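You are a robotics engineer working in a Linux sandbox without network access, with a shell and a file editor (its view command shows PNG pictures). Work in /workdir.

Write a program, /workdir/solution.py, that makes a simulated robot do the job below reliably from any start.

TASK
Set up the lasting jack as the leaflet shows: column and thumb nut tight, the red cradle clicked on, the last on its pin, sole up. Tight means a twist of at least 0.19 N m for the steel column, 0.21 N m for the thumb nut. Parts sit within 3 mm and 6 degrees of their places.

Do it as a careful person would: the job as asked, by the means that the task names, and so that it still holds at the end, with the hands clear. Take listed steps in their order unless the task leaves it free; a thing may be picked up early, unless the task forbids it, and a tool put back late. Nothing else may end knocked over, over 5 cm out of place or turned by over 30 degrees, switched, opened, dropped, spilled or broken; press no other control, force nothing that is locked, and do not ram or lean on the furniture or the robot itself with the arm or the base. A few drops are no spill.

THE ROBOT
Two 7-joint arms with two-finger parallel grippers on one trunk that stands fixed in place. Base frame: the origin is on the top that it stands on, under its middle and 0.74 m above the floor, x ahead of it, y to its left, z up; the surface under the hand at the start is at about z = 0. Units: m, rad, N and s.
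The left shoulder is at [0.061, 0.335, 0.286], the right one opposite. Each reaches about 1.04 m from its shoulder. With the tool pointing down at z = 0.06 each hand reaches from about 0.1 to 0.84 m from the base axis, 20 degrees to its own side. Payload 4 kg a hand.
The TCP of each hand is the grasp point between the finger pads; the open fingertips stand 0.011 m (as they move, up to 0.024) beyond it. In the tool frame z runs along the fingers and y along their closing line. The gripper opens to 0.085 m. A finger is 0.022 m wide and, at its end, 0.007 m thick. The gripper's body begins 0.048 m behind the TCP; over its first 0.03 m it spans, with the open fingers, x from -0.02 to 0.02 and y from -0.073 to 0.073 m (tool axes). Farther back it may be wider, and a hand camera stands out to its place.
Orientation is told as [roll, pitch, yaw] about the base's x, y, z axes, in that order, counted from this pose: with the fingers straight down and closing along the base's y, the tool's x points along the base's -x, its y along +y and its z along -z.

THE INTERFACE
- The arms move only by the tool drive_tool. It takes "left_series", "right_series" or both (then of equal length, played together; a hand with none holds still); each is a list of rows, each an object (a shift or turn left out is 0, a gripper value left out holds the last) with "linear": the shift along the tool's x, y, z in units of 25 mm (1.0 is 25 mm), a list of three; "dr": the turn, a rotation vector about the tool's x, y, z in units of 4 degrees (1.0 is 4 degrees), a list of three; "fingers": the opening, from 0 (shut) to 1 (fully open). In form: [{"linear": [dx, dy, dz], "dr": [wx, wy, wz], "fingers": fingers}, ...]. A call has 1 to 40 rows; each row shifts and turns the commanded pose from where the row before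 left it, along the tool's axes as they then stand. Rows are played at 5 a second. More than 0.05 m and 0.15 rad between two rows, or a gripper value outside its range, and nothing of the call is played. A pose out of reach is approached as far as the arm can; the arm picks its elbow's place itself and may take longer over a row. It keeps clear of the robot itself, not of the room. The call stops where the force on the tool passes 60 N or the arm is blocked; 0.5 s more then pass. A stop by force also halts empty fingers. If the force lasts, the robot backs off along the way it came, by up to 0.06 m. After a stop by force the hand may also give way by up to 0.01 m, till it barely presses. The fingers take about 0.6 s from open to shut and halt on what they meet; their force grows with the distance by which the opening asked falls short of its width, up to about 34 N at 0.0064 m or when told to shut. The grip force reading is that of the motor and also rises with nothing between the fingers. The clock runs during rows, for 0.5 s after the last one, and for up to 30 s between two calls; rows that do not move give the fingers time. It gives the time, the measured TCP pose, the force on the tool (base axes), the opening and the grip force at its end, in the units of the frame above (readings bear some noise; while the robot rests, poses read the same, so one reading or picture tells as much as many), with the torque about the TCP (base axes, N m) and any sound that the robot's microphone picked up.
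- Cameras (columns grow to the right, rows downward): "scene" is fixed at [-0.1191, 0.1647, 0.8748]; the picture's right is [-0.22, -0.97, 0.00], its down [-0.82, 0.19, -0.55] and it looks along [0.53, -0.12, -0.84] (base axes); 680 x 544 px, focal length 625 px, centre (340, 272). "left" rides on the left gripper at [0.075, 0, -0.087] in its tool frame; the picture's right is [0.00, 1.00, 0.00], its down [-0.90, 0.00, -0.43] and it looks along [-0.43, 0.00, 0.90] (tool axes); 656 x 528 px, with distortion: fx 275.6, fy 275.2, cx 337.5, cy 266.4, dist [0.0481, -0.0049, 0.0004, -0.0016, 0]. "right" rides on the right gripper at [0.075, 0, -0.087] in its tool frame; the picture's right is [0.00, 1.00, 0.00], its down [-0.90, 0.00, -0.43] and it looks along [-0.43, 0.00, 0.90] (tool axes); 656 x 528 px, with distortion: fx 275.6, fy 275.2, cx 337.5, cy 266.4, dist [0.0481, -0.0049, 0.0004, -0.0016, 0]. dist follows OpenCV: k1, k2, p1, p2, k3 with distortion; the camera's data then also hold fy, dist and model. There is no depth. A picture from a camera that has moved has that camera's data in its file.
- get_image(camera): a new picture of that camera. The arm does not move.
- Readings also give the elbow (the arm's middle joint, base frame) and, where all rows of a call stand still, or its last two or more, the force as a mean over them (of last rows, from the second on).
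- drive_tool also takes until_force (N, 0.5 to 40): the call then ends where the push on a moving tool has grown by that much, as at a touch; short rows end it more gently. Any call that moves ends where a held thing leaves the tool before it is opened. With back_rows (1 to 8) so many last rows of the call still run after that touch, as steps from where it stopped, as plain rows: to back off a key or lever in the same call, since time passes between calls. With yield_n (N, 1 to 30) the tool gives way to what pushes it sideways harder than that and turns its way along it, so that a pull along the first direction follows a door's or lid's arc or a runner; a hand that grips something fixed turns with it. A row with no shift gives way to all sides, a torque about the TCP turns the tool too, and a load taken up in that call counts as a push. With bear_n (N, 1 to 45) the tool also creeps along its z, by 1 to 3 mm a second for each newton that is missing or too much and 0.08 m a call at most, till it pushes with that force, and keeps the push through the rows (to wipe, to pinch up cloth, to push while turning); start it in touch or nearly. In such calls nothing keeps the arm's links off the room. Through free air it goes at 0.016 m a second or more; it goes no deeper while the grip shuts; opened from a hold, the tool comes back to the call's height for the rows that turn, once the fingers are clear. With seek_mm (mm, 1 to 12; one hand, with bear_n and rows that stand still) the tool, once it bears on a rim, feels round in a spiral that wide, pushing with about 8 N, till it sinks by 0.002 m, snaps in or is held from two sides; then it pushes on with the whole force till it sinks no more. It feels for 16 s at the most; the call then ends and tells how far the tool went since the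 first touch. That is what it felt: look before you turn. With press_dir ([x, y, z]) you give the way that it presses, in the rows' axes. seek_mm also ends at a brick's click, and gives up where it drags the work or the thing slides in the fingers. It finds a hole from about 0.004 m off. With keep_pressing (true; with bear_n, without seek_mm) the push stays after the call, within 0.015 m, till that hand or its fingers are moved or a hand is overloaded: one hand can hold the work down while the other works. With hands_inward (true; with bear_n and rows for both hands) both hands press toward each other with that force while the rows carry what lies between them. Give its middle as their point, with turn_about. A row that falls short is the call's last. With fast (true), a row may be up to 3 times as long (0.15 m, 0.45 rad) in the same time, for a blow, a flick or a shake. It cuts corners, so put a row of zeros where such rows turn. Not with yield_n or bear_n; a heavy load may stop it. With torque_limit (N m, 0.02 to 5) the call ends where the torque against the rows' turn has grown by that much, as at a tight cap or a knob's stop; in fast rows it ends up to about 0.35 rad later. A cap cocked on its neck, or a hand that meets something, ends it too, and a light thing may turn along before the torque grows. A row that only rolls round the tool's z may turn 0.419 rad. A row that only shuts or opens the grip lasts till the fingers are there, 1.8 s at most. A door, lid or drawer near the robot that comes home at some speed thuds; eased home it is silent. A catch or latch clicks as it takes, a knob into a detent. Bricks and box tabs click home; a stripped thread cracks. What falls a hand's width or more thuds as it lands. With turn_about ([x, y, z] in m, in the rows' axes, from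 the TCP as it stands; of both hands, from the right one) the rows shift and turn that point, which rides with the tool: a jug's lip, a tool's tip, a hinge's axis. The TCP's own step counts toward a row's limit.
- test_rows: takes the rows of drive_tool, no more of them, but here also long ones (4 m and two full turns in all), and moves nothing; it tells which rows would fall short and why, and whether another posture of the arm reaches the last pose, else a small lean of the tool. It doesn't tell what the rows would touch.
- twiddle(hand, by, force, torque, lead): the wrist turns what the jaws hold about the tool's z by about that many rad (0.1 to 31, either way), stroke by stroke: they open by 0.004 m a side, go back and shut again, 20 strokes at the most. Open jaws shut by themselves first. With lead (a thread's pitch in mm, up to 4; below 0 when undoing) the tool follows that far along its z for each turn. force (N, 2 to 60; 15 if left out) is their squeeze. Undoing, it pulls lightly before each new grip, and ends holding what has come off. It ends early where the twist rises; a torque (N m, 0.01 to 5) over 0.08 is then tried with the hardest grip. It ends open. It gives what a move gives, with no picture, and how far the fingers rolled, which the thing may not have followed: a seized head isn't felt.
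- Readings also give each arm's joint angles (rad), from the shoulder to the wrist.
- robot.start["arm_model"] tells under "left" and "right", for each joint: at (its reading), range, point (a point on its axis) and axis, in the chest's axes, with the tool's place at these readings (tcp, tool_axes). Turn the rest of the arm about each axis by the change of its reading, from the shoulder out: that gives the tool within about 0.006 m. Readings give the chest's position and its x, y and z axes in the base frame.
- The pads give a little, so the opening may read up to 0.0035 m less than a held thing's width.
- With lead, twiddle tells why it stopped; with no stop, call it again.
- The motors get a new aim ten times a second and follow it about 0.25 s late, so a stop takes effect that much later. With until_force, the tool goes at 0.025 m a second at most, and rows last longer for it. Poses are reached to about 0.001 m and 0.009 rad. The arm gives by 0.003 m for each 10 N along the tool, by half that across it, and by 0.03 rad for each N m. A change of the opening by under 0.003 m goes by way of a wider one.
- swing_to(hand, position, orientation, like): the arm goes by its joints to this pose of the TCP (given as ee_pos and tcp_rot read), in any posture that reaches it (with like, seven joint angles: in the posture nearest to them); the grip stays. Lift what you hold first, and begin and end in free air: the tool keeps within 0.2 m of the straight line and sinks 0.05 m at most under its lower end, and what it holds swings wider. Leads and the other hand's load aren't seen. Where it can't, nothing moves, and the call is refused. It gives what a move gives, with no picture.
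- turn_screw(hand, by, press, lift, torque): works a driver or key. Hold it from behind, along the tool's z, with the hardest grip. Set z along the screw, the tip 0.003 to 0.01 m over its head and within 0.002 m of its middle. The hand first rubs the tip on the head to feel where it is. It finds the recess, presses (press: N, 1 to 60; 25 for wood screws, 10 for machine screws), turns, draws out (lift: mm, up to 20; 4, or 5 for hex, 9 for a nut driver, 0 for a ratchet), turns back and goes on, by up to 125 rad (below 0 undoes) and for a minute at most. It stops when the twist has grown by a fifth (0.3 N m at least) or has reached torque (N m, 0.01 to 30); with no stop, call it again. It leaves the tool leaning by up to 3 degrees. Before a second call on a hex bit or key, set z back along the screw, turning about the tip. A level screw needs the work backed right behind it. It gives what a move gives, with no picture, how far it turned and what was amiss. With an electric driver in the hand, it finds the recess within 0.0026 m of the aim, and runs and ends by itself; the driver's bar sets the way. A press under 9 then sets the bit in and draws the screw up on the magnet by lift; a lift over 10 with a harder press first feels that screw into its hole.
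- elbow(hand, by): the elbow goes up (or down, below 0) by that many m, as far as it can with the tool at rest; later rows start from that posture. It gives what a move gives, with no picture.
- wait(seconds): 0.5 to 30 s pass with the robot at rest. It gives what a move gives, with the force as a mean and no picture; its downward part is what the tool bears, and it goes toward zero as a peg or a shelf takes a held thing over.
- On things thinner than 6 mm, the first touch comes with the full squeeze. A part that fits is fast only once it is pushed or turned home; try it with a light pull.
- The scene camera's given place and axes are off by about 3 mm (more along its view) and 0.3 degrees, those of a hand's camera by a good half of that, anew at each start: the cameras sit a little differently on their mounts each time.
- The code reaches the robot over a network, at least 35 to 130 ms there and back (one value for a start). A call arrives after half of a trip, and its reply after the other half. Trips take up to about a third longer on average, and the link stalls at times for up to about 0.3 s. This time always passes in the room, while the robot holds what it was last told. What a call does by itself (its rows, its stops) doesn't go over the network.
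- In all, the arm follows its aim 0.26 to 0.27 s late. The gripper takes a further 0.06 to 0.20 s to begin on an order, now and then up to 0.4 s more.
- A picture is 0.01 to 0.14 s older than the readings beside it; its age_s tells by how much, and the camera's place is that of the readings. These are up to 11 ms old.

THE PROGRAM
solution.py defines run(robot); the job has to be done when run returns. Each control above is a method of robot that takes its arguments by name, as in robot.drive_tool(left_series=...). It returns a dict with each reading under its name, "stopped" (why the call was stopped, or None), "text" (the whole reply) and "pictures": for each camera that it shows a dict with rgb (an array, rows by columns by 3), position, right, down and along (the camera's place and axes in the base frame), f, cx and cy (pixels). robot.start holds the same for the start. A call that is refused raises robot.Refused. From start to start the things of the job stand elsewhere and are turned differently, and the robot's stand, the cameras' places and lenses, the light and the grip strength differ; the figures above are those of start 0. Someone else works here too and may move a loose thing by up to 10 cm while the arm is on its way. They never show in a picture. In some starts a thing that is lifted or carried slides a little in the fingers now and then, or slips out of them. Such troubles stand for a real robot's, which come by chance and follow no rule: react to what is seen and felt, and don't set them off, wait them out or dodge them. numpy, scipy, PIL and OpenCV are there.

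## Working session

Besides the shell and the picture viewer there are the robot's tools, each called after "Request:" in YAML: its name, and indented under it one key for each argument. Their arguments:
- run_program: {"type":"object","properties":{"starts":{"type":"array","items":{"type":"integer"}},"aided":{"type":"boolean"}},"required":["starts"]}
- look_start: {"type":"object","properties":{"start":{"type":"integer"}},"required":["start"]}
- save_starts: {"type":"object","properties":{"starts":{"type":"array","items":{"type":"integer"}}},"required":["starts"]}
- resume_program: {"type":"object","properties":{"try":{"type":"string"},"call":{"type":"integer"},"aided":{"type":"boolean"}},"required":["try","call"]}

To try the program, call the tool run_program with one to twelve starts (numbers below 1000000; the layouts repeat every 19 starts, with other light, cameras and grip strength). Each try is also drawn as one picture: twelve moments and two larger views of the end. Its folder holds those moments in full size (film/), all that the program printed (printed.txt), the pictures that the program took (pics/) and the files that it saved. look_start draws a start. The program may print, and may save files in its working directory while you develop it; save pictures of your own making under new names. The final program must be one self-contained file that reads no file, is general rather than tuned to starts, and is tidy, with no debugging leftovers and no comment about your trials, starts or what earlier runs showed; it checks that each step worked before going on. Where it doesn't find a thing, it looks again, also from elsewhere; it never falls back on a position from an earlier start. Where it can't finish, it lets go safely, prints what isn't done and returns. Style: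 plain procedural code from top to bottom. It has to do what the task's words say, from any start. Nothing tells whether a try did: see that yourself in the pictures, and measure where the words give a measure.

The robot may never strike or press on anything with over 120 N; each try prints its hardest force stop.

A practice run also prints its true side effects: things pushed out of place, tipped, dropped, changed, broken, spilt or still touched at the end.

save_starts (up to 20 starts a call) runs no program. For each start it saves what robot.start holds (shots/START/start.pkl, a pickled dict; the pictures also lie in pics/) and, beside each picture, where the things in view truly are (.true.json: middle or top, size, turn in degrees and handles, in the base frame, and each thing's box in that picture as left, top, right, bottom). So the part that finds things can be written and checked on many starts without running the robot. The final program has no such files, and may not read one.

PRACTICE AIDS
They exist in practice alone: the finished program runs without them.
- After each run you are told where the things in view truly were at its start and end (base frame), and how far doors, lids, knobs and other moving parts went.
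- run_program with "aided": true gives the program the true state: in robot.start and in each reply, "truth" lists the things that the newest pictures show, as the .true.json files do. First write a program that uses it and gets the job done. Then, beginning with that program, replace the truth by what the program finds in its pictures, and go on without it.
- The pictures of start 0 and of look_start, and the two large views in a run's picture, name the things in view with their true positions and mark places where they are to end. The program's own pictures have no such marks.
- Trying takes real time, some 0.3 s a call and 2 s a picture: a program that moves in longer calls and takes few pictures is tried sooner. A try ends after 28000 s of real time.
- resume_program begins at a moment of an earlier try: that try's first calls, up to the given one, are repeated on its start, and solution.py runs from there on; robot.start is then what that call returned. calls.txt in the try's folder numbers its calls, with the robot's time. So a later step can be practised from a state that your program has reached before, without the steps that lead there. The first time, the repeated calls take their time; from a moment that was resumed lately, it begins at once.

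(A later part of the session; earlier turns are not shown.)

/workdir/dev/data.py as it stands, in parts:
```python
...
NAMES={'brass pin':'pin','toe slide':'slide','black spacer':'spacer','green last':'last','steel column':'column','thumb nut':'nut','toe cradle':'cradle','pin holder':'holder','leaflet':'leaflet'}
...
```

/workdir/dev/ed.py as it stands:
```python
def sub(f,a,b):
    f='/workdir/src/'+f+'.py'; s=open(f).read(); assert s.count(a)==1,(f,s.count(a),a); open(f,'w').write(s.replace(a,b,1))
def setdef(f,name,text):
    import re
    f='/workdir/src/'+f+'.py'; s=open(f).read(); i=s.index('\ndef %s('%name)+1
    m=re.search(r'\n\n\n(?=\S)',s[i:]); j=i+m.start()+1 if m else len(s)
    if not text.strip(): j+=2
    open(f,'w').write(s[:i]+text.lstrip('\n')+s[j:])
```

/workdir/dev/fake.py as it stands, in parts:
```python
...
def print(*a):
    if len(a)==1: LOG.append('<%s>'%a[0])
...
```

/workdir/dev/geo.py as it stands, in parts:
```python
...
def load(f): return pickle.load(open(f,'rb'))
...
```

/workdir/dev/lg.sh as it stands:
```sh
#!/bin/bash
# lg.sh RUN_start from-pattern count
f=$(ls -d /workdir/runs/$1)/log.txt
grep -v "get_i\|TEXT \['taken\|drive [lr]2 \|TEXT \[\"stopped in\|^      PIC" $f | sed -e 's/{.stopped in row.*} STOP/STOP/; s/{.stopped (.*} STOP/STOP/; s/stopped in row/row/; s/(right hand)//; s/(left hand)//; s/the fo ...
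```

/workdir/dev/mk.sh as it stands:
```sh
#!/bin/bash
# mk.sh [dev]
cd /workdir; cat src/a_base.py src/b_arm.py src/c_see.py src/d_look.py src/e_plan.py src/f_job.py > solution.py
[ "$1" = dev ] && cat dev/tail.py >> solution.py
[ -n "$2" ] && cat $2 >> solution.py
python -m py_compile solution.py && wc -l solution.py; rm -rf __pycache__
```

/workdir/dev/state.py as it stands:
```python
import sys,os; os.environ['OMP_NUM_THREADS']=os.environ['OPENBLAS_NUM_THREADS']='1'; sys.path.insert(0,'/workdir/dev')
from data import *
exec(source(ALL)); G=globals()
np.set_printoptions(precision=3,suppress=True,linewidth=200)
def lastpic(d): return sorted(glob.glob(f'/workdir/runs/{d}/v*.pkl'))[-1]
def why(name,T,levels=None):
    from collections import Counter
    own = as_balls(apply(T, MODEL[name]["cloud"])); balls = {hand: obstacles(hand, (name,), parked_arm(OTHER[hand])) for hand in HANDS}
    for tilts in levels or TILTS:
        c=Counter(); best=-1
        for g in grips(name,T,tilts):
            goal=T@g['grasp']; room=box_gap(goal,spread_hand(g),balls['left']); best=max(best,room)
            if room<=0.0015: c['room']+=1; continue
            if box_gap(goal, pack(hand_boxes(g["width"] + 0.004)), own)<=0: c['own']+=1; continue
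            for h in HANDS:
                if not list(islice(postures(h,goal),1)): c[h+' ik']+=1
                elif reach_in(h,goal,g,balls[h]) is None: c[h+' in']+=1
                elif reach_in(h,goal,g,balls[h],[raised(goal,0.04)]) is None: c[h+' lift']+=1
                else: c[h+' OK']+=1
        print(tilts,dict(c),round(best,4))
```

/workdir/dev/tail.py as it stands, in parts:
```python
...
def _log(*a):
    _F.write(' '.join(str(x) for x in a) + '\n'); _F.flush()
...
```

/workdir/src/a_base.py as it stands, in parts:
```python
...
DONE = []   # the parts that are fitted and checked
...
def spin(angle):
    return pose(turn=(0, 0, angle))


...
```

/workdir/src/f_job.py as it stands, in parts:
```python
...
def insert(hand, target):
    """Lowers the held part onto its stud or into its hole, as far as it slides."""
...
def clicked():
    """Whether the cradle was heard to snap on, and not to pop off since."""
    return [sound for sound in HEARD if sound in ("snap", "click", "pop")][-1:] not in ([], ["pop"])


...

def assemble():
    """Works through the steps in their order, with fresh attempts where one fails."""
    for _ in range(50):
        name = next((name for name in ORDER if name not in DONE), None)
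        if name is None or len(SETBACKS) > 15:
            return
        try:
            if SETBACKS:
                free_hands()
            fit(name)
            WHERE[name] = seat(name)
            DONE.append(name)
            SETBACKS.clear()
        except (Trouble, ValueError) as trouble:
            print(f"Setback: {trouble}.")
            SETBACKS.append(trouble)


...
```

```bash
cd /workdir; grep -ho "heard': '[a-z, ]*'" runs/036*/log.txt | sort | uniq -c; grep -c "Traceback\|LOGERR\|REFUSED" runs/036*/log.txt | tr '\n' ' '; grep -h "OFFPOSTURE" runs/036*/log.txt | wc -l; for d in runs/036*; do echo "$d $(grep "< press_home\|< screw_down" $d/log.txt | cut -c3-45 | tr '\n' '|') $(tail -1 $d/log.txt)"; done
```

```text
     12 heard': 'snap'
      3 heard': 'thud'
runs/036_start69/log.txt:0 runs/036_start70/log.txt:0 runs/036_start71/log.txt:0 runs/036_start72/log.txt:0 runs/036_start73/log.txt:0 runs/036_start74/log.txt:0 runs/036_start75/log.txt:0 runs/036_start76/log.txt:1 runs/036_start77/log.txt:0 runs/036_start78/log.txt:0 runs/036_start79/log.txt:0 runs/036_start80/log.txt:0 25
runs/036_start69 screw_down True off seat [0.7 -0.1 4.5] cpu|screw_down True off seat [0.5 -0.8 4.0] cpu|press_home None off seat [0.8 -0.3 1.1] cpu| END 909.4 cpu 65.873891417
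runs/036_start70 screw_down True off seat [0.3 0.1 6.3] cpu |screw_down True off seat [1.0 1.7 5.4] cpu |press_home None off seat [0.6 -0.3 3.5] cpu| END 1071.0 cpu 86.799908218
runs/036_start71 screw_down True off seat [0.2 0.7 7.3] cpu |screw_down True off seat [0.5 0.5 6.4] cpu |press_home None off seat [0.2 -0.3 2.9] cpu| END 816.4 cpu 78.472915983
runs/036_start72 screw_down True off seat [1.0 0.0 3.6] cpu |screw_down True off seat [0.5 0.6 2.0] cpu |press_home None off seat [1.1 -0.3 2.8] cpu| END 1302.0 cpu 181.139702048
runs/036_start73 screw_down True off seat [0.6 0.6 4.1] cpu |screw_down True off seat [0.1 0.9 2.2] cpu |press_home None off seat [1.1 0.0 3.7] cpu | END 1216.6 cpu 179.748839013
runs/036_start74 screw_down True off seat [0.5 0.3 5.0] cpu |screw_down True off seat [0.9 0.4 9.8] cpu |press_home None off seat [1.1 -0.4 7.8] cpu| END 868.6 cpu 64.794188722
runs/036_start75 screw_down True off seat [0.4 0.1 7.0] cpu |screw_down True off seat [0.2 0.6 7.1] cpu |press_home None off seat [0.3 -0.2 5.1] cpu| END 1000.1 cpu 111.018576358
runs/036_start76 screw_down True off seat [0.3 0.1 5.4] cpu |screw_down True off seat [1.6 -0.6 6.0] cpu|press_home None off seat [0.2 0.1 4.0] cpu | END 869.4 cpu 77.021973701
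runs/036_start77 screw_down True off seat [0.4 0.2 12.2] cpu|screw_down True off seat [0.9 1.2 9.0] cpu |press_home None off seat [1.4 0.1 4.2] cpu | END 964.0 cpu 85.557713948
runs/036_start78 screw_down True off seat [0.4 1.0 5.0] cpu |screw_down True off seat [0.6 1.2 5.4] cpu |press_home None off seat [0.8 -0.5 6.1] cpu| END 1376.9 cpu 152.320145925
runs/036_start79 screw_down True off seat [0.3 0.1 2.0] cpu |screw_down True off seat [0.6 0.3 4.0] cpu |press_home None off seat [0.3 -0.1 2.0] cpu| END 821.9 cpu 68.546079126
runs/036_start80 screw_down True off seat [1.0 1.2 3.0] cpu |screw_down True off seat [0.3 -1.2 5.0] cpu|press_home None off seat [0.8 -0.2 5.1] cpu| END 859.8 cpu 73.453578531
```

View /workdir/runs/036_start78/film.png

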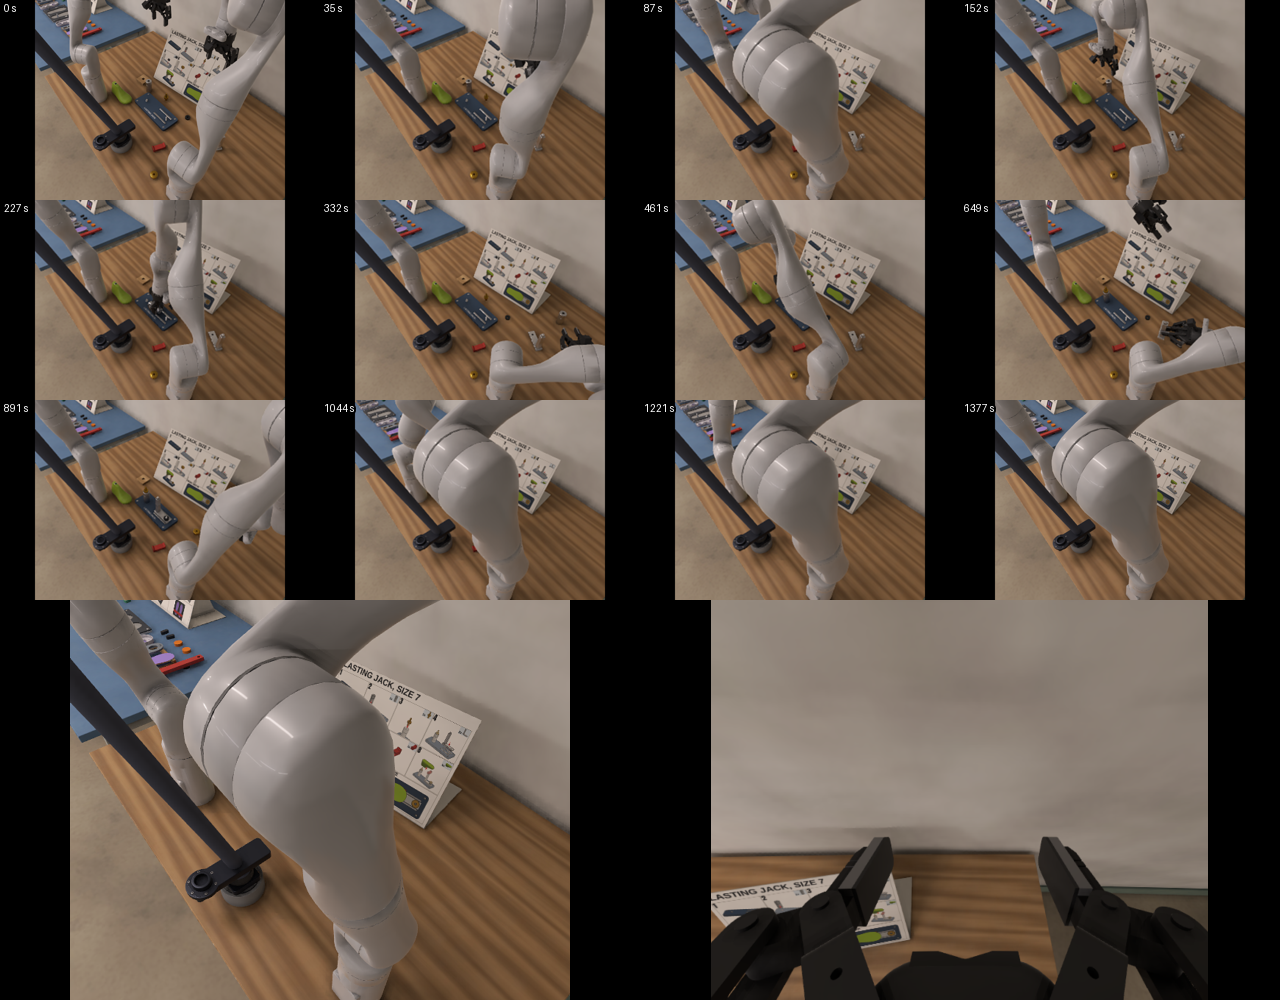

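```bash
cd /workdir; grep -h "REFUSED" runs/036*/log.txt | cut -c1-250; grep -h "OFFPOSTURE" runs/036*/log.txt | grep -o "dq [0-9.]*" | sort | tr '\n' ' '; echo; cat > /tmp/t.py <<'E'
exec(open('/workdir/dev/state.py').read())
for d in sorted(glob.glob('/workdir/runs/03[056]_start*')):
    fs=sorted(glob.glob(d+'/v*.pkl')); tr={}
    for f in fs[-3:]:
        D=pickle.load(open(f,'rb')); t=D['truth']; t=t['things'] if isinstance(t,dict) else t
        for x in t or []: tr[NAMES[x['name']]]=x
    if 'last' not in tr or 'column' not in tr: continue
    P=D['state']['WHERE']['plate']; yaw=np.round(np.arctan2(P[1,0],P[0,0])/(np.pi/2))*np.pi/2; R=spin(yaw)[:3,:3]
    print(d[-11:],*[(n,((np.array(tr[n]['centre'])-tr['column']['centre'])@R*1000).round(1).tolist(),tr[n].get('tilt'),(tr[n]['yaw']+45)%90-45) for n in ('last','slide','cradle') if n in tr])
print(tr['last'])
E
python3 /tmp/t.py
```

```text
   REFUSED swing_to swing_to was refused: it found no way there; nothing moved [0.6905889188272183, 0.8926510973301168, 0.008599497609099449, 0.3282430886454861, -0.014267286664135792, 1.9683411111970455, 2.4604830181246125]
dq 0.15 dq 0.16 dq 0.16 dq 0.16 dq 0.17 dq 0.17 dq 0.18 dq 0.18 dq 0.18 dq 0.19 dq 0.19 dq 0.19 dq 0.19 dq 0.21 dq 0.21 dq 0.22 dq 0.22 dq 0.22 dq 0.22 dq 0.22 dq 0.23 dq 0.30 dq 0.31 dq 0.33 dq 0.33 
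030_start21 ('last', [42.0, -0.0, 78.0], 179, 0.0) ('slide', [131.0, -0.0, 19.0], 0, 0.0) ('cradle', [96.0, -0.0, 77.0], 0, 0.0)
030_start22 ('last', [42.0, 1.0, 78.0], 179, 0.0) ('slide', [131.0, -0.0, 19.0], 0, 0.0) ('cradle', [96.0, -0.0, 77.0], 0, 0.0)
030_start24 ('last', [42.0, 1.0, 78.0], 179, 0.0) ('slide', [131.0, -0.0, 19.0], 0, 0.0) ('cradle', [96.0, 1.0, 77.0], 0, 0.0)
030_start26 ('last', [42.0, 1.0, 78.0], 179, 0.0) ('slide', [131.0, -0.0, 19.0], 0, 0.0) ('cradle', [96.0, -0.0, 77.0], 0, 0.0)
030_start40 ('last', [42.0, -0.0, 78.0], 179, 0.0) ('slide', [131.0, -0.0, 19.0], 0, -1.0) ('cradle', [96.0, -0.0, 77.0], 0, -1.0)
030_start42 ('last', [42.0, 1.0, 78.0], 179, 0.0) ('slide', [131.0, -0.0, 19.0], 0, 0.0) ('cradle', [96.0, -0.0, 77.0], 0, 0.0)
030_start44 ('last', [42.0, 1.0, 78.0], 179, 0.0) ('slide', [131.0, -0.0, 19.0], 0, 0.0) ('cradle', [96.0, -0.0, 77.0], 0, 0.0)
030_start46 ('last', [42.0, -0.0, 78.0], 179, -1.0) ('slide', [132.0, -0.0, 19.0], 0, 0.0) ('cradle', [97.0, -0.0, 77.0], 0, 0.0)
030_start48 ('last', [42.0, -0.0, 78.0], 179, 0.0) ('slide', [133.0, -0.0, 19.0], 0, 0.0) ('cradle', [98.0, -0.0, 77.0], 0, 0.0)
030_start50 ('last', [-161.0, -66.0, -21.0], 0, 37.0) ('slide', [131.0, -0.0, 19.0], 0, 0.0) ('cradle', [267.0, -41.0, -43.0], 0, 5.0)
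030_start52 ('last', [42.0, -1.0, 78.0], 179, -1.0) ('slide', [131.0, -0.0, 19.0], 0, 0.0) ('cradle', [96.0, -0.0, 77.0], 0, 0.0)
030_start54 ('last', [42.0, 1.0, 78.0], 179, 1.0) ('slide', [132.0, -0.0, 19.0], 0, 0.0) ('cradle', [97.0, -0.0, 77.0], 0, 0.0)
035_start57 ('last', [42.0, 0.0, 78.0], 179, 0.0) ('slide', [131.0, 0.0, 19.0], 0, 0.0) ('cradle', [96.0, 0.0, 77.0], 0, 0.0)
035_start58 ('last', [42.0, 1.0, 78.0], 179, 0.0) ('slide', [131.0, -0.0, 19.0], 0, 0.0) ('cradle', [96.0, -0.0, 77.0], 0, 0.0)
035_start59 ('last', [42.0, -0.0, 78.0], 179, -1.0) ('slide', [131.0, -0.0, 19.0], 0, 0.0) ('cradle', [96.0, -0.0, 77.0], 0, 0.0)
035_start60 ('last', [42.0, -0.0, 78.0], 179, 0.0) ('slide', [131.0, -0.0, 19.0], 0, 0.0) ('cradle', [96.0, -0.0, 77.0], 0, 0.0)
035_start61 ('last', [42.0, 1.0, 78.0], 179, 0.0) ('slide', [131.0, -0.0, 19.0], 0, 0.0) ('cradle', [96.0, -0.0, 77.0], 0, 0.0)
035_start62 ('last', [42.0, 1.0, 78.0], 179, 0.0) ('slide', [131.0, -0.0, 19.0], 0, 0.0) ('cradle', [96.0, -0.0, 77.0], 0, 0.0)
035_start63 ('last', [42.0, 1.0, 78.0], 179, 0.0) ('slide', [132.0, -0.0, 19.0], 0, 0.0) ('cradle', [97.0, -0.0, 77.0], 0, 1.0)
035_start64 ('last', [42.0, -0.0, 78.0], 179, 0.0) ('slide', [131.0, -0.0, 19.0], 0, 0.0) ('cradle', [96.0, -0.0, 77.0], 0, 0.0)
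035_start65 ('last', [41.0, 1.0, 78.0], 180, 0.0) ('slide', [131.0, -0.0, 19.0], 0, 0.0) ('cradle', [97.0, -0.0, 79.0], 1, 0.0)
035_start66 ('last', [42.0, 1.0, 78.0], 179, 0.0) ('slide', [131.0, -0.0, 19.0], 0, -1.0) ('cradle', [96.0, -0.0, 77.0], 0, 0.0)
035_start67 ('last', [42.0, -0.0, 78.0], 179, -1.0) ('slide', [131.0, -0.0, 19.0], 0, 0.0) ('cradle', [96.0, -0.0, 77.0], 0, 0.0)
035_start68 ('last', [42.0, 1.0, 78.0], 180, 0.0) ('slide', [131.0, -0.0, 19.0], 0, 0.0) ('cradle', [96.0, -0.0, 77.0], 0, 0.0)
036_start69 ('last', [42.0, 1.0, 78.0], 179, 0.0) ('slide', [131.0, -0.0, 19.0], 0, 0.0) ('cradle', [96.0, -0.0, 77.0], 0, 0.0)
036_start70 ('last', [42.0, 1.0, 78.0], 179, 0.0) ('slide', [131.0, 0.0, 19.0], 0, 0.0) ('cradle', [96.0, 0.0, 77.0], 0, 0.0)
036_start71 ('last', [43.0, -1.0, 78.0], 180, -2.0) ('slide', [131.0, -0.0, 19.0], 0, 0.0) ('cradle', [96.0, -0.0, 77.0], 0, 0.0)
036_start72 ('last', [42.0, -0.0, 78.0], 179, 0.0) ('slide', [132.0, -0.0, 19.0], 0, 0.0) ('cradle', [97.0, -0.0, 77.0], 0, 0.0)
036_start73 ('last', [42.0, 2.0, 78.0], 179, 1.0) ('slide', [132.0, -0.0, 19.0], 0, 0.0) ('cradle', [97.0, -0.0, 77.0], 0, 0.0)
036_start74 ('last', [42.0, -0.0, 78.0], 179, 0.0) ('slide', [131.0, -0.0, 19.0], 0, 0.0) ('cradle', [96.0, -0.0, 77.0], 0, 0.0)
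036_start75 ('last', [42.0, 1.0, 78.0], 179, 1.0) ('slide', [131.0, 0.0, 19.0], 0, 0.0) ('cradle', [96.0, 0.0, 77.0], 0, 0.0)
036_start76 ('last', [42.0, 1.0, 78.0], 179, 0.0) ('slide', [131.0, 0.0, 19.0], 0, 0.0) ('cradle', [96.0, 0.0, 77.0], 0, 0.0)
036_start77 ('last', [42.0, 1.0, 78.0], 179, 0.0) ('slide', [133.0, -0.0, 19.0], 0, 0.0) ('cradle', [98.0, -0.0, 77.0], 0, 0.0)
036_start78 ('last', [42.0, -0.0, 78.0], 179, 0.0) ('slide', [132.0, -0.0, 19.0], 0, 0.0) ('cradle', [97.0, -0.0, 77.0], 0, 0.0)
036_start79 ('last', [42.0, 1.0, 78.0], 179, 0.0) ('slide', [132.0, -0.0, 19.0], 0, 0.0) ('cradle', [97.0, -0.0, 77.0], 0, 0.0)
036_start80 ('last', [42.0, 2.0, 78.0], 179, 1.0) ('slide', [132.0, -0.0, 19.0], 0, 0.0) ('cradle', [97.0, -0.0, 77.0], 0, 0.0)
{'name': 'green last', 'centre': [0.242, 0.083, 0.132], 'size': [0.066, 0.154, 0.066], 'yaw': 1.0, 'tilt': 179, 'foot_top_z': [0.098, 0.166]}
```

View /workdir/start0/pics/000_scene.png

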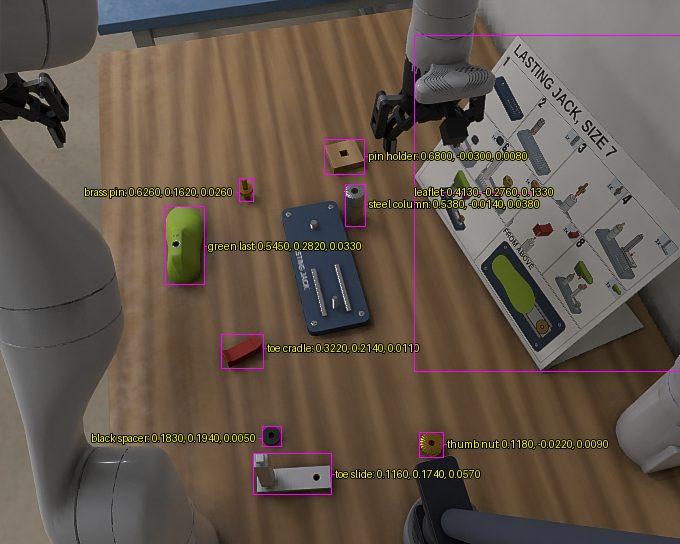

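```bash
cd /workdir; cat > /tmp/e.py <<'E'
import sys; sys.path.insert(0,'/workdir/dev')
from ed import *
sub('f_job','''    for _ in range(50):
        name = next(''','''    for _ in range(50):
        if "cradle" in DONE and not clicked():
            DONE.remove("cradle")
        name = next(''')
sub('f_job','''        assemble()
    except Trouble as trouble:
''','''        assemble()
    except Exception as trouble:  # whatever it is, the hands are still to be emptied and cleared
''')
E
python3 /tmp/e.py; cat >> dev/tail.py <<'E'
_as0 = assemble
def assemble():
    try: return _as0()
    except Exception:
        _log(_tb.format_exc()); raise
E
dev/mk.sh dev
```

```text
2263 solution.py
```

Request:
run_program:
  starts: [81,82,83,84,85,86,87,88,89,90,91,92]
  aided: true

```text
start 81: the program ran to its end; ended at 1276 s after 618 calls; force stops 0; side effects: none; picture: runs/037_start81/film.png
truly, at the start (base frame, m): brass pin middle [0.177, 0.21, 0.026], turned 99.0 degrees; toe slide middle [0.194, -0.056, 0.057], turned -176.0 degrees; black spacer middle [0.383, -0.18, 0.005], turned 99.0 degrees; green last middle [0.178, 0.326, 0.033], turned 0.0 degrees; steel column middle [0.355, 0.04, 0.038], turned -77.0 degrees; thumb nut middle [0.25, -0.239, 0.009], turned 52.0 degrees; toe cradle middle [0.306, -0.149, 0.011], turned -152.0 degrees; leaflet middle [0.548, -0.039, 0.133], turned -90.0 degrees; pin holder middle [0.33, 0.33, 0.008], turned -85.0 degrees
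truly, at the end (base frame, m): brass pin middle [0.24, 0.175, 0.097], turned 83.0 degrees; toe slide middle [0.24, 0.044, 0.073], turned -90.0 degrees; black spacer middle [0.241, 0.012, 0.03], turned 98.0 degrees; green last middle [0.241, 0.132, 0.132], turned 0.0 degrees; steel column middle [0.24, 0.175, 0.054], turned -63.0 degrees; thumb nut middle [0.24, 0.012, 0.044], turned 98.0 degrees; toe cradle middle [0.24, 0.079, 0.131], turned -90.0 degrees
Setback: the nut slipped out of the fingers.
Setback: the nut slipped out of the fingers.
Setback: the nut slipped out of the fingers.
Setback: the nut slipped out of the fingers.
Setback: the cradle did not lie as expected.
Setback: the cradle slipped out of the fingers.
The jack is set up.

start 82: the program ran to its end; ended at 902 s after 426 calls; force stops 0; side effects: none; picture: runs/037_start82/film.png
truly, at the start (base frame, m): brass pin middle [0.231, 0.12, 0.026], turned 23.0 degrees; toe slide middle [0.36, 0.006, 0.057], turned 78.0 degrees; black spacer middle [0.114, -0.188, 0.005], turned -74.0 degrees; green last middle [0.392, 0.505, 0.033], turned -144.0 degrees; steel column middle [0.375, 0.196, 0.038], turned 147.0 degrees; thumb nut middle [0.2, 0.026, 0.009], turned 148.0 degrees; toe cradle middle [0.294, -0.129, 0.011], turned 109.0 degrees; leaflet middle [0.579, 0.174, 0.133], turned -85.0 degrees; pin holder middle [0.38, 0.33, 0.008], turned -85.0 degrees
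truly, at the end (base frame, m): brass pin middle [0.29, 0.175, 0.097], turned 22.0 degrees; toe slide middle [0.29, 0.044, 0.073], turned -90.0 degrees; black spacer middle [0.29, 0.011, 0.03], turned -74.0 degrees; green last middle [0.29, 0.133, 0.132], turned 0.0 degrees; steel column middle [0.29, 0.175, 0.054], turned 151.0 degrees; thumb nut middle [0.29, 0.012, 0.044], turned 112.0 degrees; toe cradle middle [0.29, 0.079, 0.131], turned 90.0 degrees
The jack is set up.

start 83: the program ran to its end; ended at 885 s after 406 calls; force stops 0; side effects: none; picture: runs/037_start83/film.png
truly, at the start (base frame, m): brass pin middle [0.729, -0.17, 0.026], turned 163.0 degrees; toe slide middle [0.223, 0.012, 0.057], turned 5.0 degrees; black spacer middle [0.199, -0.092, 0.005], turned 57.0 degrees; green last middle [0.608, 0.185, 0.033], turned -84.0 degrees; steel column middle [0.432, 0.196, 0.038], turned -84.0 degrees; thumb nut middle [0.166, 0.198, 0.009], turned 177.0 degrees; toe cradle middle [0.427, -0.116, 0.011], turned -51.0 degrees; leaflet middle [0.471, -0.274, 0.133], turned 175.0 degrees; pin holder middle [0.68, -0.03, 0.008], turned -175.0 degrees
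truly, at the end (base frame, m): brass pin middle [0.525, 0.06, 0.097], turned -167.0 degrees; toe slide middle [0.394, 0.06, 0.073], turned 180.0 degrees; black spacer middle [0.362, 0.06, 0.03], turned 87.0 degrees; green last middle [0.483, 0.06, 0.132], turned -90.0 degrees; steel column middle [0.525, 0.06, 0.054], turned -99.0 degrees; thumb nut middle [0.362, 0.06, 0.044], turned 125.0 degrees; toe cradle middle [0.429, 0.06, 0.131], turned 0.0 degrees
Setback: the slide did not lie as expected.
The jack is set up.

start 84: the program ran to its end; ended at 825 s after 392 calls; force stops 0; side effects: none; picture: runs/037_start84/film.png
truly, at the start (base frame, m): brass pin middle [0.387, 0.106, 0.026], turned 146.0 degrees; toe slide middle [0.284, -0.163, 0.057], turned 145.0 degrees; black spacer middle [0.342, -0.264, 0.005], turned 25.0 degrees; green last middle [0.507, 0.38, 0.033], turned -22.0 degrees; steel column middle [0.39, 0.217, 0.038], turned -8.0 degrees; thumb nut middle [0.376, -0.179, 0.009], turned -113.0 degrees; toe cradle middle [0.253, -0.061, 0.011], turned -82.0 degrees; leaflet middle [0.594, -0.012, 0.133], turned -72.0 degrees; pin holder middle [0.38, 0.33, 0.008], turned -85.0 degrees
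truly, at the end (base frame, m): brass pin middle [0.29, 0.175, 0.097], turned 161.0 degrees; toe slide middle [0.29, 0.043, 0.073], turned -90.0 degrees; black spacer middle [0.291, 0.012, 0.03], turned -4.0 degrees; green last middle [0.291, 0.133, 0.132], turned 0.0 degrees; steel column middle [0.29, 0.175, 0.054], turned -6.0 degrees; thumb nut middle [0.29, 0.012, 0.044], turned -133.0 degrees; toe cradle middle [0.29, 0.078, 0.131], turned -91.0 degrees
The jack is set up.

start 85: the program ran to its end; ended at 833 s after 382 calls; force stops 0; side effects: none; picture: runs/037_start85/film.png
truly, at the start (base frame, m): brass pin middle [0.431, 0.16, 0.026], turned 28.0 degrees; toe slide middle [0.45, 0.077, 0.057], turned -158.0 degrees; black spacer middle [0.219, -0.003, 0.005], turned -60.0 degrees; green last middle [0.321, 0.636, 0.033], turned 173.0 degrees; steel column middle [0.365, 0.259, 0.038], turned 51.0 degrees; thumb nut middle [0.383, -0.16, 0.009], turned -161.0 degrees; toe cradle middle [0.162, -0.24, 0.011], turned -92.0 degrees; pin holder middle [0.38, 0.43, 0.008], turned -85.0 degrees; leaflet middle [0.639, 0.199, 0.133], turned -96.0 degrees
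truly, at the end (base frame, m): brass pin middle [0.29, 0.275, 0.097], turned 43.0 degrees; toe slide middle [0.29, 0.144, 0.073], turned -90.0 degrees; black spacer middle [0.29, 0.113, 0.03], turned -105.0 degrees; green last middle [0.29, 0.233, 0.132], turned 0.0 degrees; steel column middle [0.29, 0.275, 0.054], turned 52.0 degrees; thumb nut middle [0.29, 0.112, 0.044], turned -157.0 degrees; toe cradle middle [0.29, 0.179, 0.131], turned -90.0 degrees
The jack is set up.

start 86: the program ran to its end; ended at 921 s after 431 calls; force stops 0; side effects: none; picture: runs/037_start86/film.png
truly, at the start (base frame, m): toe slide middle [0.302, -0.124, 0.057], turned 129.0 degrees; black spacer middle [0.093, 0.038, 0.005], turned 110.0 degrees; green last middle [0.292, 0.502, 0.033], turned 7.0 degrees; steel column middle [0.118, 0.133, 0.038], turned -23.0 degrees; thumb nut middle [0.165, -0.099, 0.009], turned 74.0 degrees; toe cradle middle [0.249, -0.234, 0.011], turned -102.0 degrees; leaflet middle [0.526, -0.025, 0.133], turned -90.0 degrees; pin holder middle [0.28, 0.33, 0.008], turned -85.0 degrees
truly, at the end (base frame, m): brass pin middle [0.19, 0.175, 0.097], turned -157.0 degrees; toe slide middle [0.19, 0.044, 0.073], turned -90.0 degrees; black spacer middle [0.191, 0.012, 0.03], turned -25.0 degrees; green last middle [0.191, 0.133, 0.132], turned 0.0 degrees; steel column middle [0.19, 0.175, 0.054], turned -37.0 degrees; thumb nut middle [0.19, 0.012, 0.044], turned 79.0 degrees; toe cradle middle [0.19, 0.079, 0.131], turned -90.0 degrees
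The jack is set up.

start 87: the program ran to its end; ended at 848 s after 403 calls; force stops 0; side effects: none; picture: runs/037_start87/film.png
truly, at the start (base frame, m): brass pin middle [0.387, 0.04, 0.026], turned 156.0 degrees; toe slide middle [0.09, -0.221, 0.057], turned -140.0 degrees; black spacer middle [0.12, 0.022, 0.005], turned -105.0 degrees; green last middle [0.372, 0.476, 0.033], turned 157.0 degrees; steel column middle [0.257, 0.303, 0.038], turned 40.0 degrees; thumb nut middle [0.345, -0.173, 0.009], turned 165.0 degrees; toe cradle middle [0.291, -0.323, 0.011], turned 53.0 degrees; leaflet middle [0.622, 0.19, 0.133], turned -96.0 degrees; pin holder middle [0.38, 0.33, 0.008], turned -85.0 degrees
truly, at the end (base frame, m): brass pin middle [0.29, 0.175, 0.097], turned 170.0 degrees; toe slide middle [0.29, 0.044, 0.073], turned -90.0 degrees; green last middle [0.29, 0.132, 0.132], turned 0.0 degrees; steel column middle [0.29, 0.175, 0.054], turned 39.0 degrees; thumb nut middle [0.29, 0.012, 0.044], turned -173.0 degrees; toe cradle middle [0.29, 0.079, 0.131], turned 90.0 degrees
The jack is set up.

start 88: the program ran to its end; ended at 1179 s after 566 calls; force stops 0; side effects: none; picture: runs/037_start88/film.png
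truly, at the start (base frame, m): brass pin middle [0.195, 0.14, 0.026], turned 19.0 degrees; toe slide middle [0.172, 0.015, 0.057], turned -38.0 degrees; black spacer middle [0.394, -0.15, 0.005], turned -119.0 degrees; green last middle [0.224, 0.336, 0.033], turned 127.0 degrees; steel column middle [0.358, 0.186, 0.038], turned 84.0 degrees; thumb nut middle [0.32, -0.143, 0.009], turned 131.0 degrees; toe cradle middle [0.249, -0.092, 0.011], turned 95.0 degrees; pin holder middle [0.38, 0.33, 0.008], turned -85.0 degrees; leaflet middle [0.617, 0.056, 0.133], turned -99.0 degrees
truly, at the end (base frame, m): brass pin middle [0.29, 0.175, 0.097], turned 5.0 degrees; toe slide middle [0.29, 0.043, 0.073], turned -90.0 degrees; black spacer middle [0.291, 0.012, 0.03], turned -78.0 degrees; green last middle [0.291, 0.133, 0.132], turned 0.0 degrees; steel column middle [0.29, 0.175, 0.054], turned 83.0 degrees; thumb nut middle [0.29, 0.012, 0.044], turned 124.0 degrees; toe cradle middle [0.29, 0.078, 0.131], turned 90.0 degrees
Setback: the column did not lie as expected.
Setback: the spacer slipped out of the fingers.
Setback: the cradle slipped out of the fingers.
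The jack is set up.

start 89: the program ran to its end; ended at 1229 s after 561 calls; force stops 0; side effects: none; picture: runs/037_start89/film.png
truly, at the start (base frame, m): brass pin middle [0.753, 0.007, 0.026], turned 78.0 degrees; toe slide middle [0.21, 0.243, 0.057], turned 19.0 degrees; black spacer middle [0.419, 0.184, 0.005], turned 48.0 degrees; green last middle [0.876, 0.007, 0.033], turned 130.0 degrees; steel column middle [0.519, 0.164, 0.038], turned -49.0 degrees; thumb nut middle [0.348, -0.079, 0.009], turned -131.0 degrees; toe cradle middle [0.201, -0.008, 0.011], turned 162.0 degrees; leaflet middle [0.463, -0.286, 0.133], turned 175.0 degrees; pin holder middle [0.68, -0.03, 0.008], turned -175.0 degrees
truly, at the end (base frame, m): brass pin middle [0.525, 0.06, 0.097], turned -12.0 degrees; toe slide middle [0.394, 0.06, 0.073], turned 180.0 degrees; black spacer middle [0.363, 0.06, 0.03], turned 79.0 degrees; green last middle [0.483, 0.06, 0.132], turned -91.0 degrees; steel column middle [0.525, 0.06, 0.054], turned -63.0 degrees; thumb nut middle [0.362, 0.06, 0.044], turned 146.0 degrees; toe cradle middle [0.429, 0.06, 0.131], turned 0.0 degrees
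Setback: the pin did not lie as expected.
Setback: the pin did not lie as expected.
Setback: the slide slipped out of the fingers.
Setback: the nut slipped out of the fingers.
Setback: the cradle slipped out of the fingers.
The jack is set up.

start 90: the program ran to its end; ended at 957 s after 457 calls; force stops 0; side effects: none; picture: runs/037_start90/film.png
truly, at the start (base frame, m): brass pin middle [0.233, 0.047, 0.026], turned 12.0 degrees; toe slide middle [0.253, -0.47, 0.057], turned -83.0 degrees; black spacer middle [0.309, -0.057, 0.005], turned -169.0 degrees; green last middle [-0.004, 0.17, 0.033], turned -168.0 degrees; thumb nut middle [0.199, -0.154, 0.009], turned 140.0 degrees; toe cradle middle [0.082, -0.193, 0.011], turned -160.0 degrees; leaflet middle [0.479, 0.066, 0.133], turned -98.0 degrees; pin holder middle [0.23, 0.23, 0.008], turned -85.0 degrees
truly, at the end (base frame, m): brass pin middle [0.14, 0.075, 0.097], turned 26.0 degrees; toe slide middle [0.14, -0.056, 0.073], turned -90.0 degrees; black spacer middle [0.14, -0.087, 0.03], turned -170.0 degrees; green last middle [0.139, 0.033, 0.132], turned -2.0 degrees; steel column middle [0.14, 0.075, 0.054], turned -60.0 degrees; thumb nut middle [0.14, -0.088, 0.044], turned 148.0 degrees; toe cradle middle [0.14, -0.021, 0.131], turned -90.0 degrees
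Setback: the pin did not lie as expected.
Setback: the fingers closed to 0 mm, which is not the cradle.
The jack is set up.

start 91: the program ran to its end; ended at 1042 s after 522 calls; force stops 0; side effects: none; picture: runs/037_start91/film.png
truly, at the start (base frame, m): brass pin middle [0.402, 0.247, 0.026], turned -31.0 degrees; toe slide middle [0.212, 0.0, 0.057], turned -166.0 degrees; black spacer middle [0.144, -0.227, 0.005], turned 133.0 degrees; green last middle [0.275, 0.593, 0.033], turned 174.0 degrees; steel column middle [0.276, 0.348, 0.038], turned -103.0 degrees; thumb nut middle [0.412, 0.081, 0.009], turned 169.0 degrees; toe cradle middle [0.317, -0.176, 0.011], turned -58.0 degrees; leaflet middle [0.628, 0.142, 0.133], turned -88.0 degrees; pin holder middle [0.38, 0.43, 0.008], turned -85.0 degrees
truly, at the end (base frame, m): brass pin middle [0.29, 0.275, 0.097], turned -16.0 degrees; toe slide middle [0.29, 0.144, 0.073], turned -90.0 degrees; black spacer middle [0.29, 0.111, 0.03], turned -46.0 degrees; green last middle [0.29, 0.233, 0.132], turned 0.0 degrees; steel column middle [0.29, 0.275, 0.054], turned -94.0 degrees; thumb nut middle [0.29, 0.112, 0.044], turned 36.0 degrees; toe cradle middle [0.29, 0.179, 0.131], turned -90.0 degrees
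Setback: the spacer slipped out of the fingers.
The jack is set up.

start 92: the program ran to its end; ended at 828 s after 393 calls; force stops 0; side effects: none; picture: runs/037_start92/film.png
truly, at the start (base frame, m): brass pin middle [0.352, 0.26, 0.026], turned 29.0 degrees; toe slide middle [0.344, -0.12, 0.057], turned 5.0 degrees; black spacer middle [0.466, 0.026, 0.005], turned -38.0 degrees; green last middle [0.25, 0.368, 0.033], turned -12.0 degrees; steel column middle [0.372, 0.154, 0.038], turned -46.0 degrees; thumb nut middle [0.409, 0.093, 0.009], turned -100.0 degrees; toe cradle middle [0.305, -0.216, 0.011], turned 161.0 degrees; leaflet middle [0.629, 0.211, 0.133], turned -88.0 degrees; pin holder middle [0.38, 0.33, 0.008], turned -85.0 degrees
truly, at the end (base frame, m): brass pin middle [0.29, 0.175, 0.097], turned 29.0 degrees; toe slide middle [0.29, 0.044, 0.073], turned -90.0 degrees; black spacer middle [0.29, 0.012, 0.03], turned -68.0 degrees; green last middle [0.29, 0.133, 0.132], turned 0.0 degrees; steel column middle [0.29, 0.175, 0.054], turned -44.0 degrees; thumb nut middle [0.29, 0.012, 0.044], turned 55.0 degrees; toe cradle middle [0.29, 0.079, 0.131], turned 90.0 degrees
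The jack is set up.
```

```bash
cd /workdir; awk '/=========== nut/{f=1} /=========== cradle/{f=0} f' runs/037_start81/log.txt | grep -B3 "TROUBLE the nut slipped" | grep -v "fit TROUBLE\|PIC\|get_i" | cut -c1-170 | head -30; grep "< plan_for nut\|< close_on nut" runs/037_start81/log.txt | cut -c1-160; echo; dev/lg.sh 037_start90 "> insert .* \[1.*tilt 180" 32 200
```

```text
< close_on nut w 31.5 [249.9 -239.3 -0.0] tilt 0.0 yaw -0.0 | err [-0.1 -0.3 -0.0] true tilt 0 yaw 52.0 cpu 0.0
   #207 445.3 drive l6 p[249.3 -239.0 68.4] r[0.1 -0.4 105.2] F[0.1, 0.6, 0.3] T[0.02, 0.0, -0.03] w0.0 g27 {'until_force': 14} {'stopped in row 6 (left hand)': 'the held
      TEXT ['stopped in row 6 (left hand): the held thing left the tool; the commanded pose is now the measured one']
!! pick_up TROUBLE the nut slipped out of the fingers
--
      TEXT ['heard: thud']
   #240 509.5 swing l p[216.0 -237.3 110.0] r[2.7 -3.8 111.6] F[2.3, 1.4, -2.0] T[-0.11, 0.31, 0.09] w0.0 g26 dq 0.74 OFFPOSTURE like [ 0.62  0.93 -0.07  1.69 -0.77  1.32
      TEXT ['stopped (left hand): the held thing left the tool; the commanded pose is now the measured one']
!! travel TROUBLE the nut slipped out of the fingers
!! pass_over TROUBLE the nut slipped out of the fingers
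--
< close_on nut w 32.2 [251.0 -268.3 -0.0] tilt 0.0 yaw 0.0 | err [-0.0 -0.3 -0.0] true tilt 1 yaw -10.0 cpu 0.0
   #272 571.4 drive l5 p[250.5 -267.5 67.2] r[-0.1 0.0 134.9] F[-0.5, -0.6, -0.9] T[0.01, 0.02, -0.02] w0.1 g27 {'until_force': 14} {'stopped in row 5 (left hand)': 'the 
      TEXT ['stopped in row 5 (left hand): the held thing left the tool; the commanded pose is now the measured one']
!! pick_up TROUBLE the nut slipped out of the fingers
--
< pick_up nut missing [] cpu 0.6
   #305 634.7 swing l p[266.4 -136.1 98.7] r[0.2 -0.2 150.0] F[-0.4, 0.5, 0.2] T[0.01, 0.04, -0.01] w0.0 g27 dq 0.01  {'stopped (left hand)': 'the held thing left the too
      TEXT ['stopped (left hand): the held thing left the tool; the commanded pose is now the measured one']
!! travel TROUBLE the nut slipped out of the fingers
< plan_for nut nut [] left w32 tilt 0 q [ 1.246  0.851 -0.001  1.167  0.     1.124  0.062] cpu 1.5
< close_on nut w 31.5 [249.9 -239.3 -0.0] tilt 0.0 yaw -0.0 | err [-0.1 -0.3 -0.0] true tilt 0 yaw 52.0 cpu 0.0
< plan_for nut nut ['takes'] left w32 tilt 0 q [ 1.33   0.886 -0.001  1.101  0.     1.155 -0.022] cpu 2.7
< close_on nut w 30.7 [205.1 -266.1 18.0] tilt 180.0 yaw -0.0 | err [0.1 -1.1 -0.0] true tilt 180 yaw 180.0 cpu 0.0
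< plan_for nut nut [] left w32 tilt 0 q [ 1.259  0.92  -0.001  1.02   0.001  1.202 -0.475] cpu 1.2
< close_on nut w 32.2 [251.0 -268.3 -0.0] tilt 0.0 yaw 0.0 | err [-0.0 -0.3 -0.0] true tilt 1 yaw -10.0 cpu 0.0
< plan_for nut nut [] left w32 tilt 0 q [ 1.248  0.91  -0.001  1.041  0.001  1.19  -0.987] cpu 1.4
< close_on nut w 31.3 [256.6 -261.8 -0.0] tilt 0.0 yaw 0.0 | err [0.6 0.2 -0.0] true tilt 0 yaw -4.0 cpu 0.0
< plan_for nut nut ['takes'] left w32 tilt 0 q [ 1.148  0.716 -0.     1.459  0.     0.967  1.469] cpu 3.6
< close_on nut w 31.1 [283.1 -155.0 18.0] tilt 180.0 yaw 0.0 | err [0.1 -0.0 0.0] true tilt 180 yaw -48.0 cpu 0.0
< close_on nut w 31.2 [369.9 10.9 209.5] tilt 89.6 yaw 179.7 | err [-0.1 -0.1 0.6] true tilt 90 yaw 180.0 cpu 0.0

> insert left [141.2 33.5 165.0] tilt 180.0 yaw -90.0 
> check_grasp left last {'doubt': False}
  fit last 0.78 moved [-0.1 0.5 -0.4] 2.0  | err [0.3 0.1 1.4] true tilt 178 yaw 0.0
   #436 920.1 drive r3 p[467.1 -328.7 701.1] r[0.3 59.8 -179.8] F[0.3,-0.1,0.8] T[0.01,0.01,-0.01] w84.9 g0   
   #437 922.9 swing r p[446.7 -80.9 448.1] r[-20.0 -1.8 165.5] F[-1.6,0.2,0.9] T[-0.02,0.01,0.01] w84.9 g0 dq 0.02   
   #438 925.6 swing r p[241.3 56.5 317.6] r[32.3 -42.8 137.0] F[0.0,0.1,-0.1] T[0.01,0.01,-0.02] w84.9 g0 dq 0.01   
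< look_at_load 1 cpu 0.3
   #441 929.5 swing r p[447.2 -81.1 448.1] r[-19.8 -1.8 165.2] F[-0.7,0.9,-0.2] T[-0.02,0.0,0.0] w84.9 g0 dq 0.03   
   #442 932.1 swing r p[466.8 -329.1 701.3] r[-0.2 59.5 179.7] F[0.0,-0.5,0.2] T[0.02,0.0,0.03] w84.9 g0 dq 0.01   
  fit last 0.67 moved [0.2 1.2 -1.9] 2.7  | err [0.6 1.1 0.7] true tilt 177 yaw 0.0
< check_grasp part moved in tool axes [-1.2 -0.1 1.9] [-1.0 2.4 0.7] | err [0.6 1.1 0.7] true tilt 177 yaw 0.0 -> [140.8 33.6 226.7] tilt 177.3 yaw -89.1 cpu 0.8
   #443 935.0 drive l5 p[140.6 77.2 193.4] r[-0.1 3.5 89.5] F[0.4,0.0,-2.6] T[0.07,-0.01,0.03] w51.9 g22 {'until_force': 6}  
   #444 936.4 drive l4 p[141.6 77.8 193.6] r[0.4 3.6 89.6] F[0.3,0.2,-2.2] T[0.07,0.0,0.02] w51.9 g23 {'until_force': 6}  
   #445 937.9 drive l4 p[140.7 77.2 193.9] r[-0.1 3.2 90.0] F[-1.0,0.3,-1.6] T[0.05,0.0,0.02] w51.9 g23 {'until_force': 6}  
   #446 940.8 drive l14 p[140.5 78.2 166.2] r[0.2 3.2 89.4] F[0.3,0.6,-2.0] T[0.07,-0.03,0.01] w51.9 g22 {'until_force': 4} STOP row 12 : FORCE
< insert off seat [1.0 0.4 6.2] cpu 0.8
   #447 942.2 drive l3 p[140.5 78.2 166.2] r[0.1 3.2 89.4] F[0.2,0.1,0.0] T[-0.02,0.01,0.0] w68.0 g0   
   #448 944.4 drive l8 p[140.2 83.3 256.6] r[0.1 3.2 89.4] F[-0.3,0.5,-0.3] T[0.05,-0.01,0.0] w68.0 g0   
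   #449 946.0 drive l3 p[140.2 83.3 256.6] r[0.1 3.2 89.4] F[0.3,-0.2,-0.3] T[-0.01,0.02,-0.03] w85.2 g0   
   #452 949.2 swing l p[178.2 68.4 254.8] r[17.7 -18.1 118.5] F[0.6,0.1,0.3] T[0.0,0.03,-0.01] w85.2 g0 dq 0.00   
   #453 951.0 swing l p[250.6 55.0 258.6] r[32.0 -42.7 137.2] F[0.2,1.1,0.6] T[0.01,-0.01,0.01] w85.2 g0 dq 0.01   
< on_its_way last 0.81 off seat [0.5 2.1 30.2] | err [0.6 0.4 2.0] true tilt 179 yaw -2.0 cpu 0.2
< confirm last cpu 0.5
< fit last cpu 7.7
   #456 954.6 swing l p[447.1 146.6 399.2] r[12.7 7.3 164.2] F[-0.2,-0.1,0.2] T[0.02,0.04,-0.01] w85.2 g0 dq 0.01   
   #457 956.8 swing l p[467.7 328.8 701.6] r[0.2 59.5 -179.9] F[0.2,-0.7,0.7] T[0.01,-0.02,-0.01] w85.2 g0 dq 0.02   
END 956.8 cpu 88.693574275
```

```bash
cd /workdir; cat > dev/lint.py <<'E'
import ast,builtins,collections,sys
src=''.join(open(f'/workdir/src/{f}.py').read() for f in 'a_base b_arm c_see d_look e_plan f_job'.split())
t=ast.parse(src); loads=collections.Counter(n.id for n in ast.walk(t) if isinstance(n,ast.Name) and isinstance(n.ctx,ast.Load))
top=[]
for n in t.body:
    if isinstance(n,(ast.FunctionDef,ast.ClassDef)): top.append(n.name)
    elif isinstance(n,ast.Assign): top+=[x.id for a in n.targets for x in ast.walk(a) if isinstance(x,ast.Name)]
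    elif isinstance(n,(ast.Import,ast.ImportFrom)): top+=[(a.asname or a.name) for a in n.names]
print('unused top',[n for n in top if not loads[n]],'dups',[n for n,c in collections.Counter(top).items() if c>1])
for f in [n for n in t.body if isinstance(n,ast.FunctionDef)]:
    st={x.id for x in ast.walk(f) if isinstance(x,ast.Name) and isinstance(x.ctx,ast.Store)}|{a.arg for x in ast.walk(f) if isinstance(x,ast.arguments) for a in x.args+([x.vararg] if x.vararg else [])+([x.kwarg] if x.kwarg else [])}|{x.name for x in ast.walk(f) if isinstance(x,(ast.FunctionDef,ast.ExceptHandler)) and x is not f and x.name}
    ld={x.id for x in ast.walk(f) if isinstance(x,ast.Name) and isinstance(x.ctx,ast.Load)}
    un=[v for v in st-ld if v!='_']; undefined=[v for v in ld-st if v not in top and not hasattr(builtins,v)]; sh=[v for v in st if v in top]
    if un or undefined or sh: print(f.name,'unused',un,'undefined',undefined,'shadows',sh)
print('long',[i+1 for i,l in enumerate(src.split('\n')) if len(l)>120],'lines',src.count('\n'))
E
python3 dev/lint.py
```

```text
unused top ['run'] dups []
rounded_slab unused [] undefined [] shadows ['outline']
map_bench unused [] undefined [] shadows ['fit']
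fetch unused ['T'] undefined [] shadows []
long [] lines 2152
```

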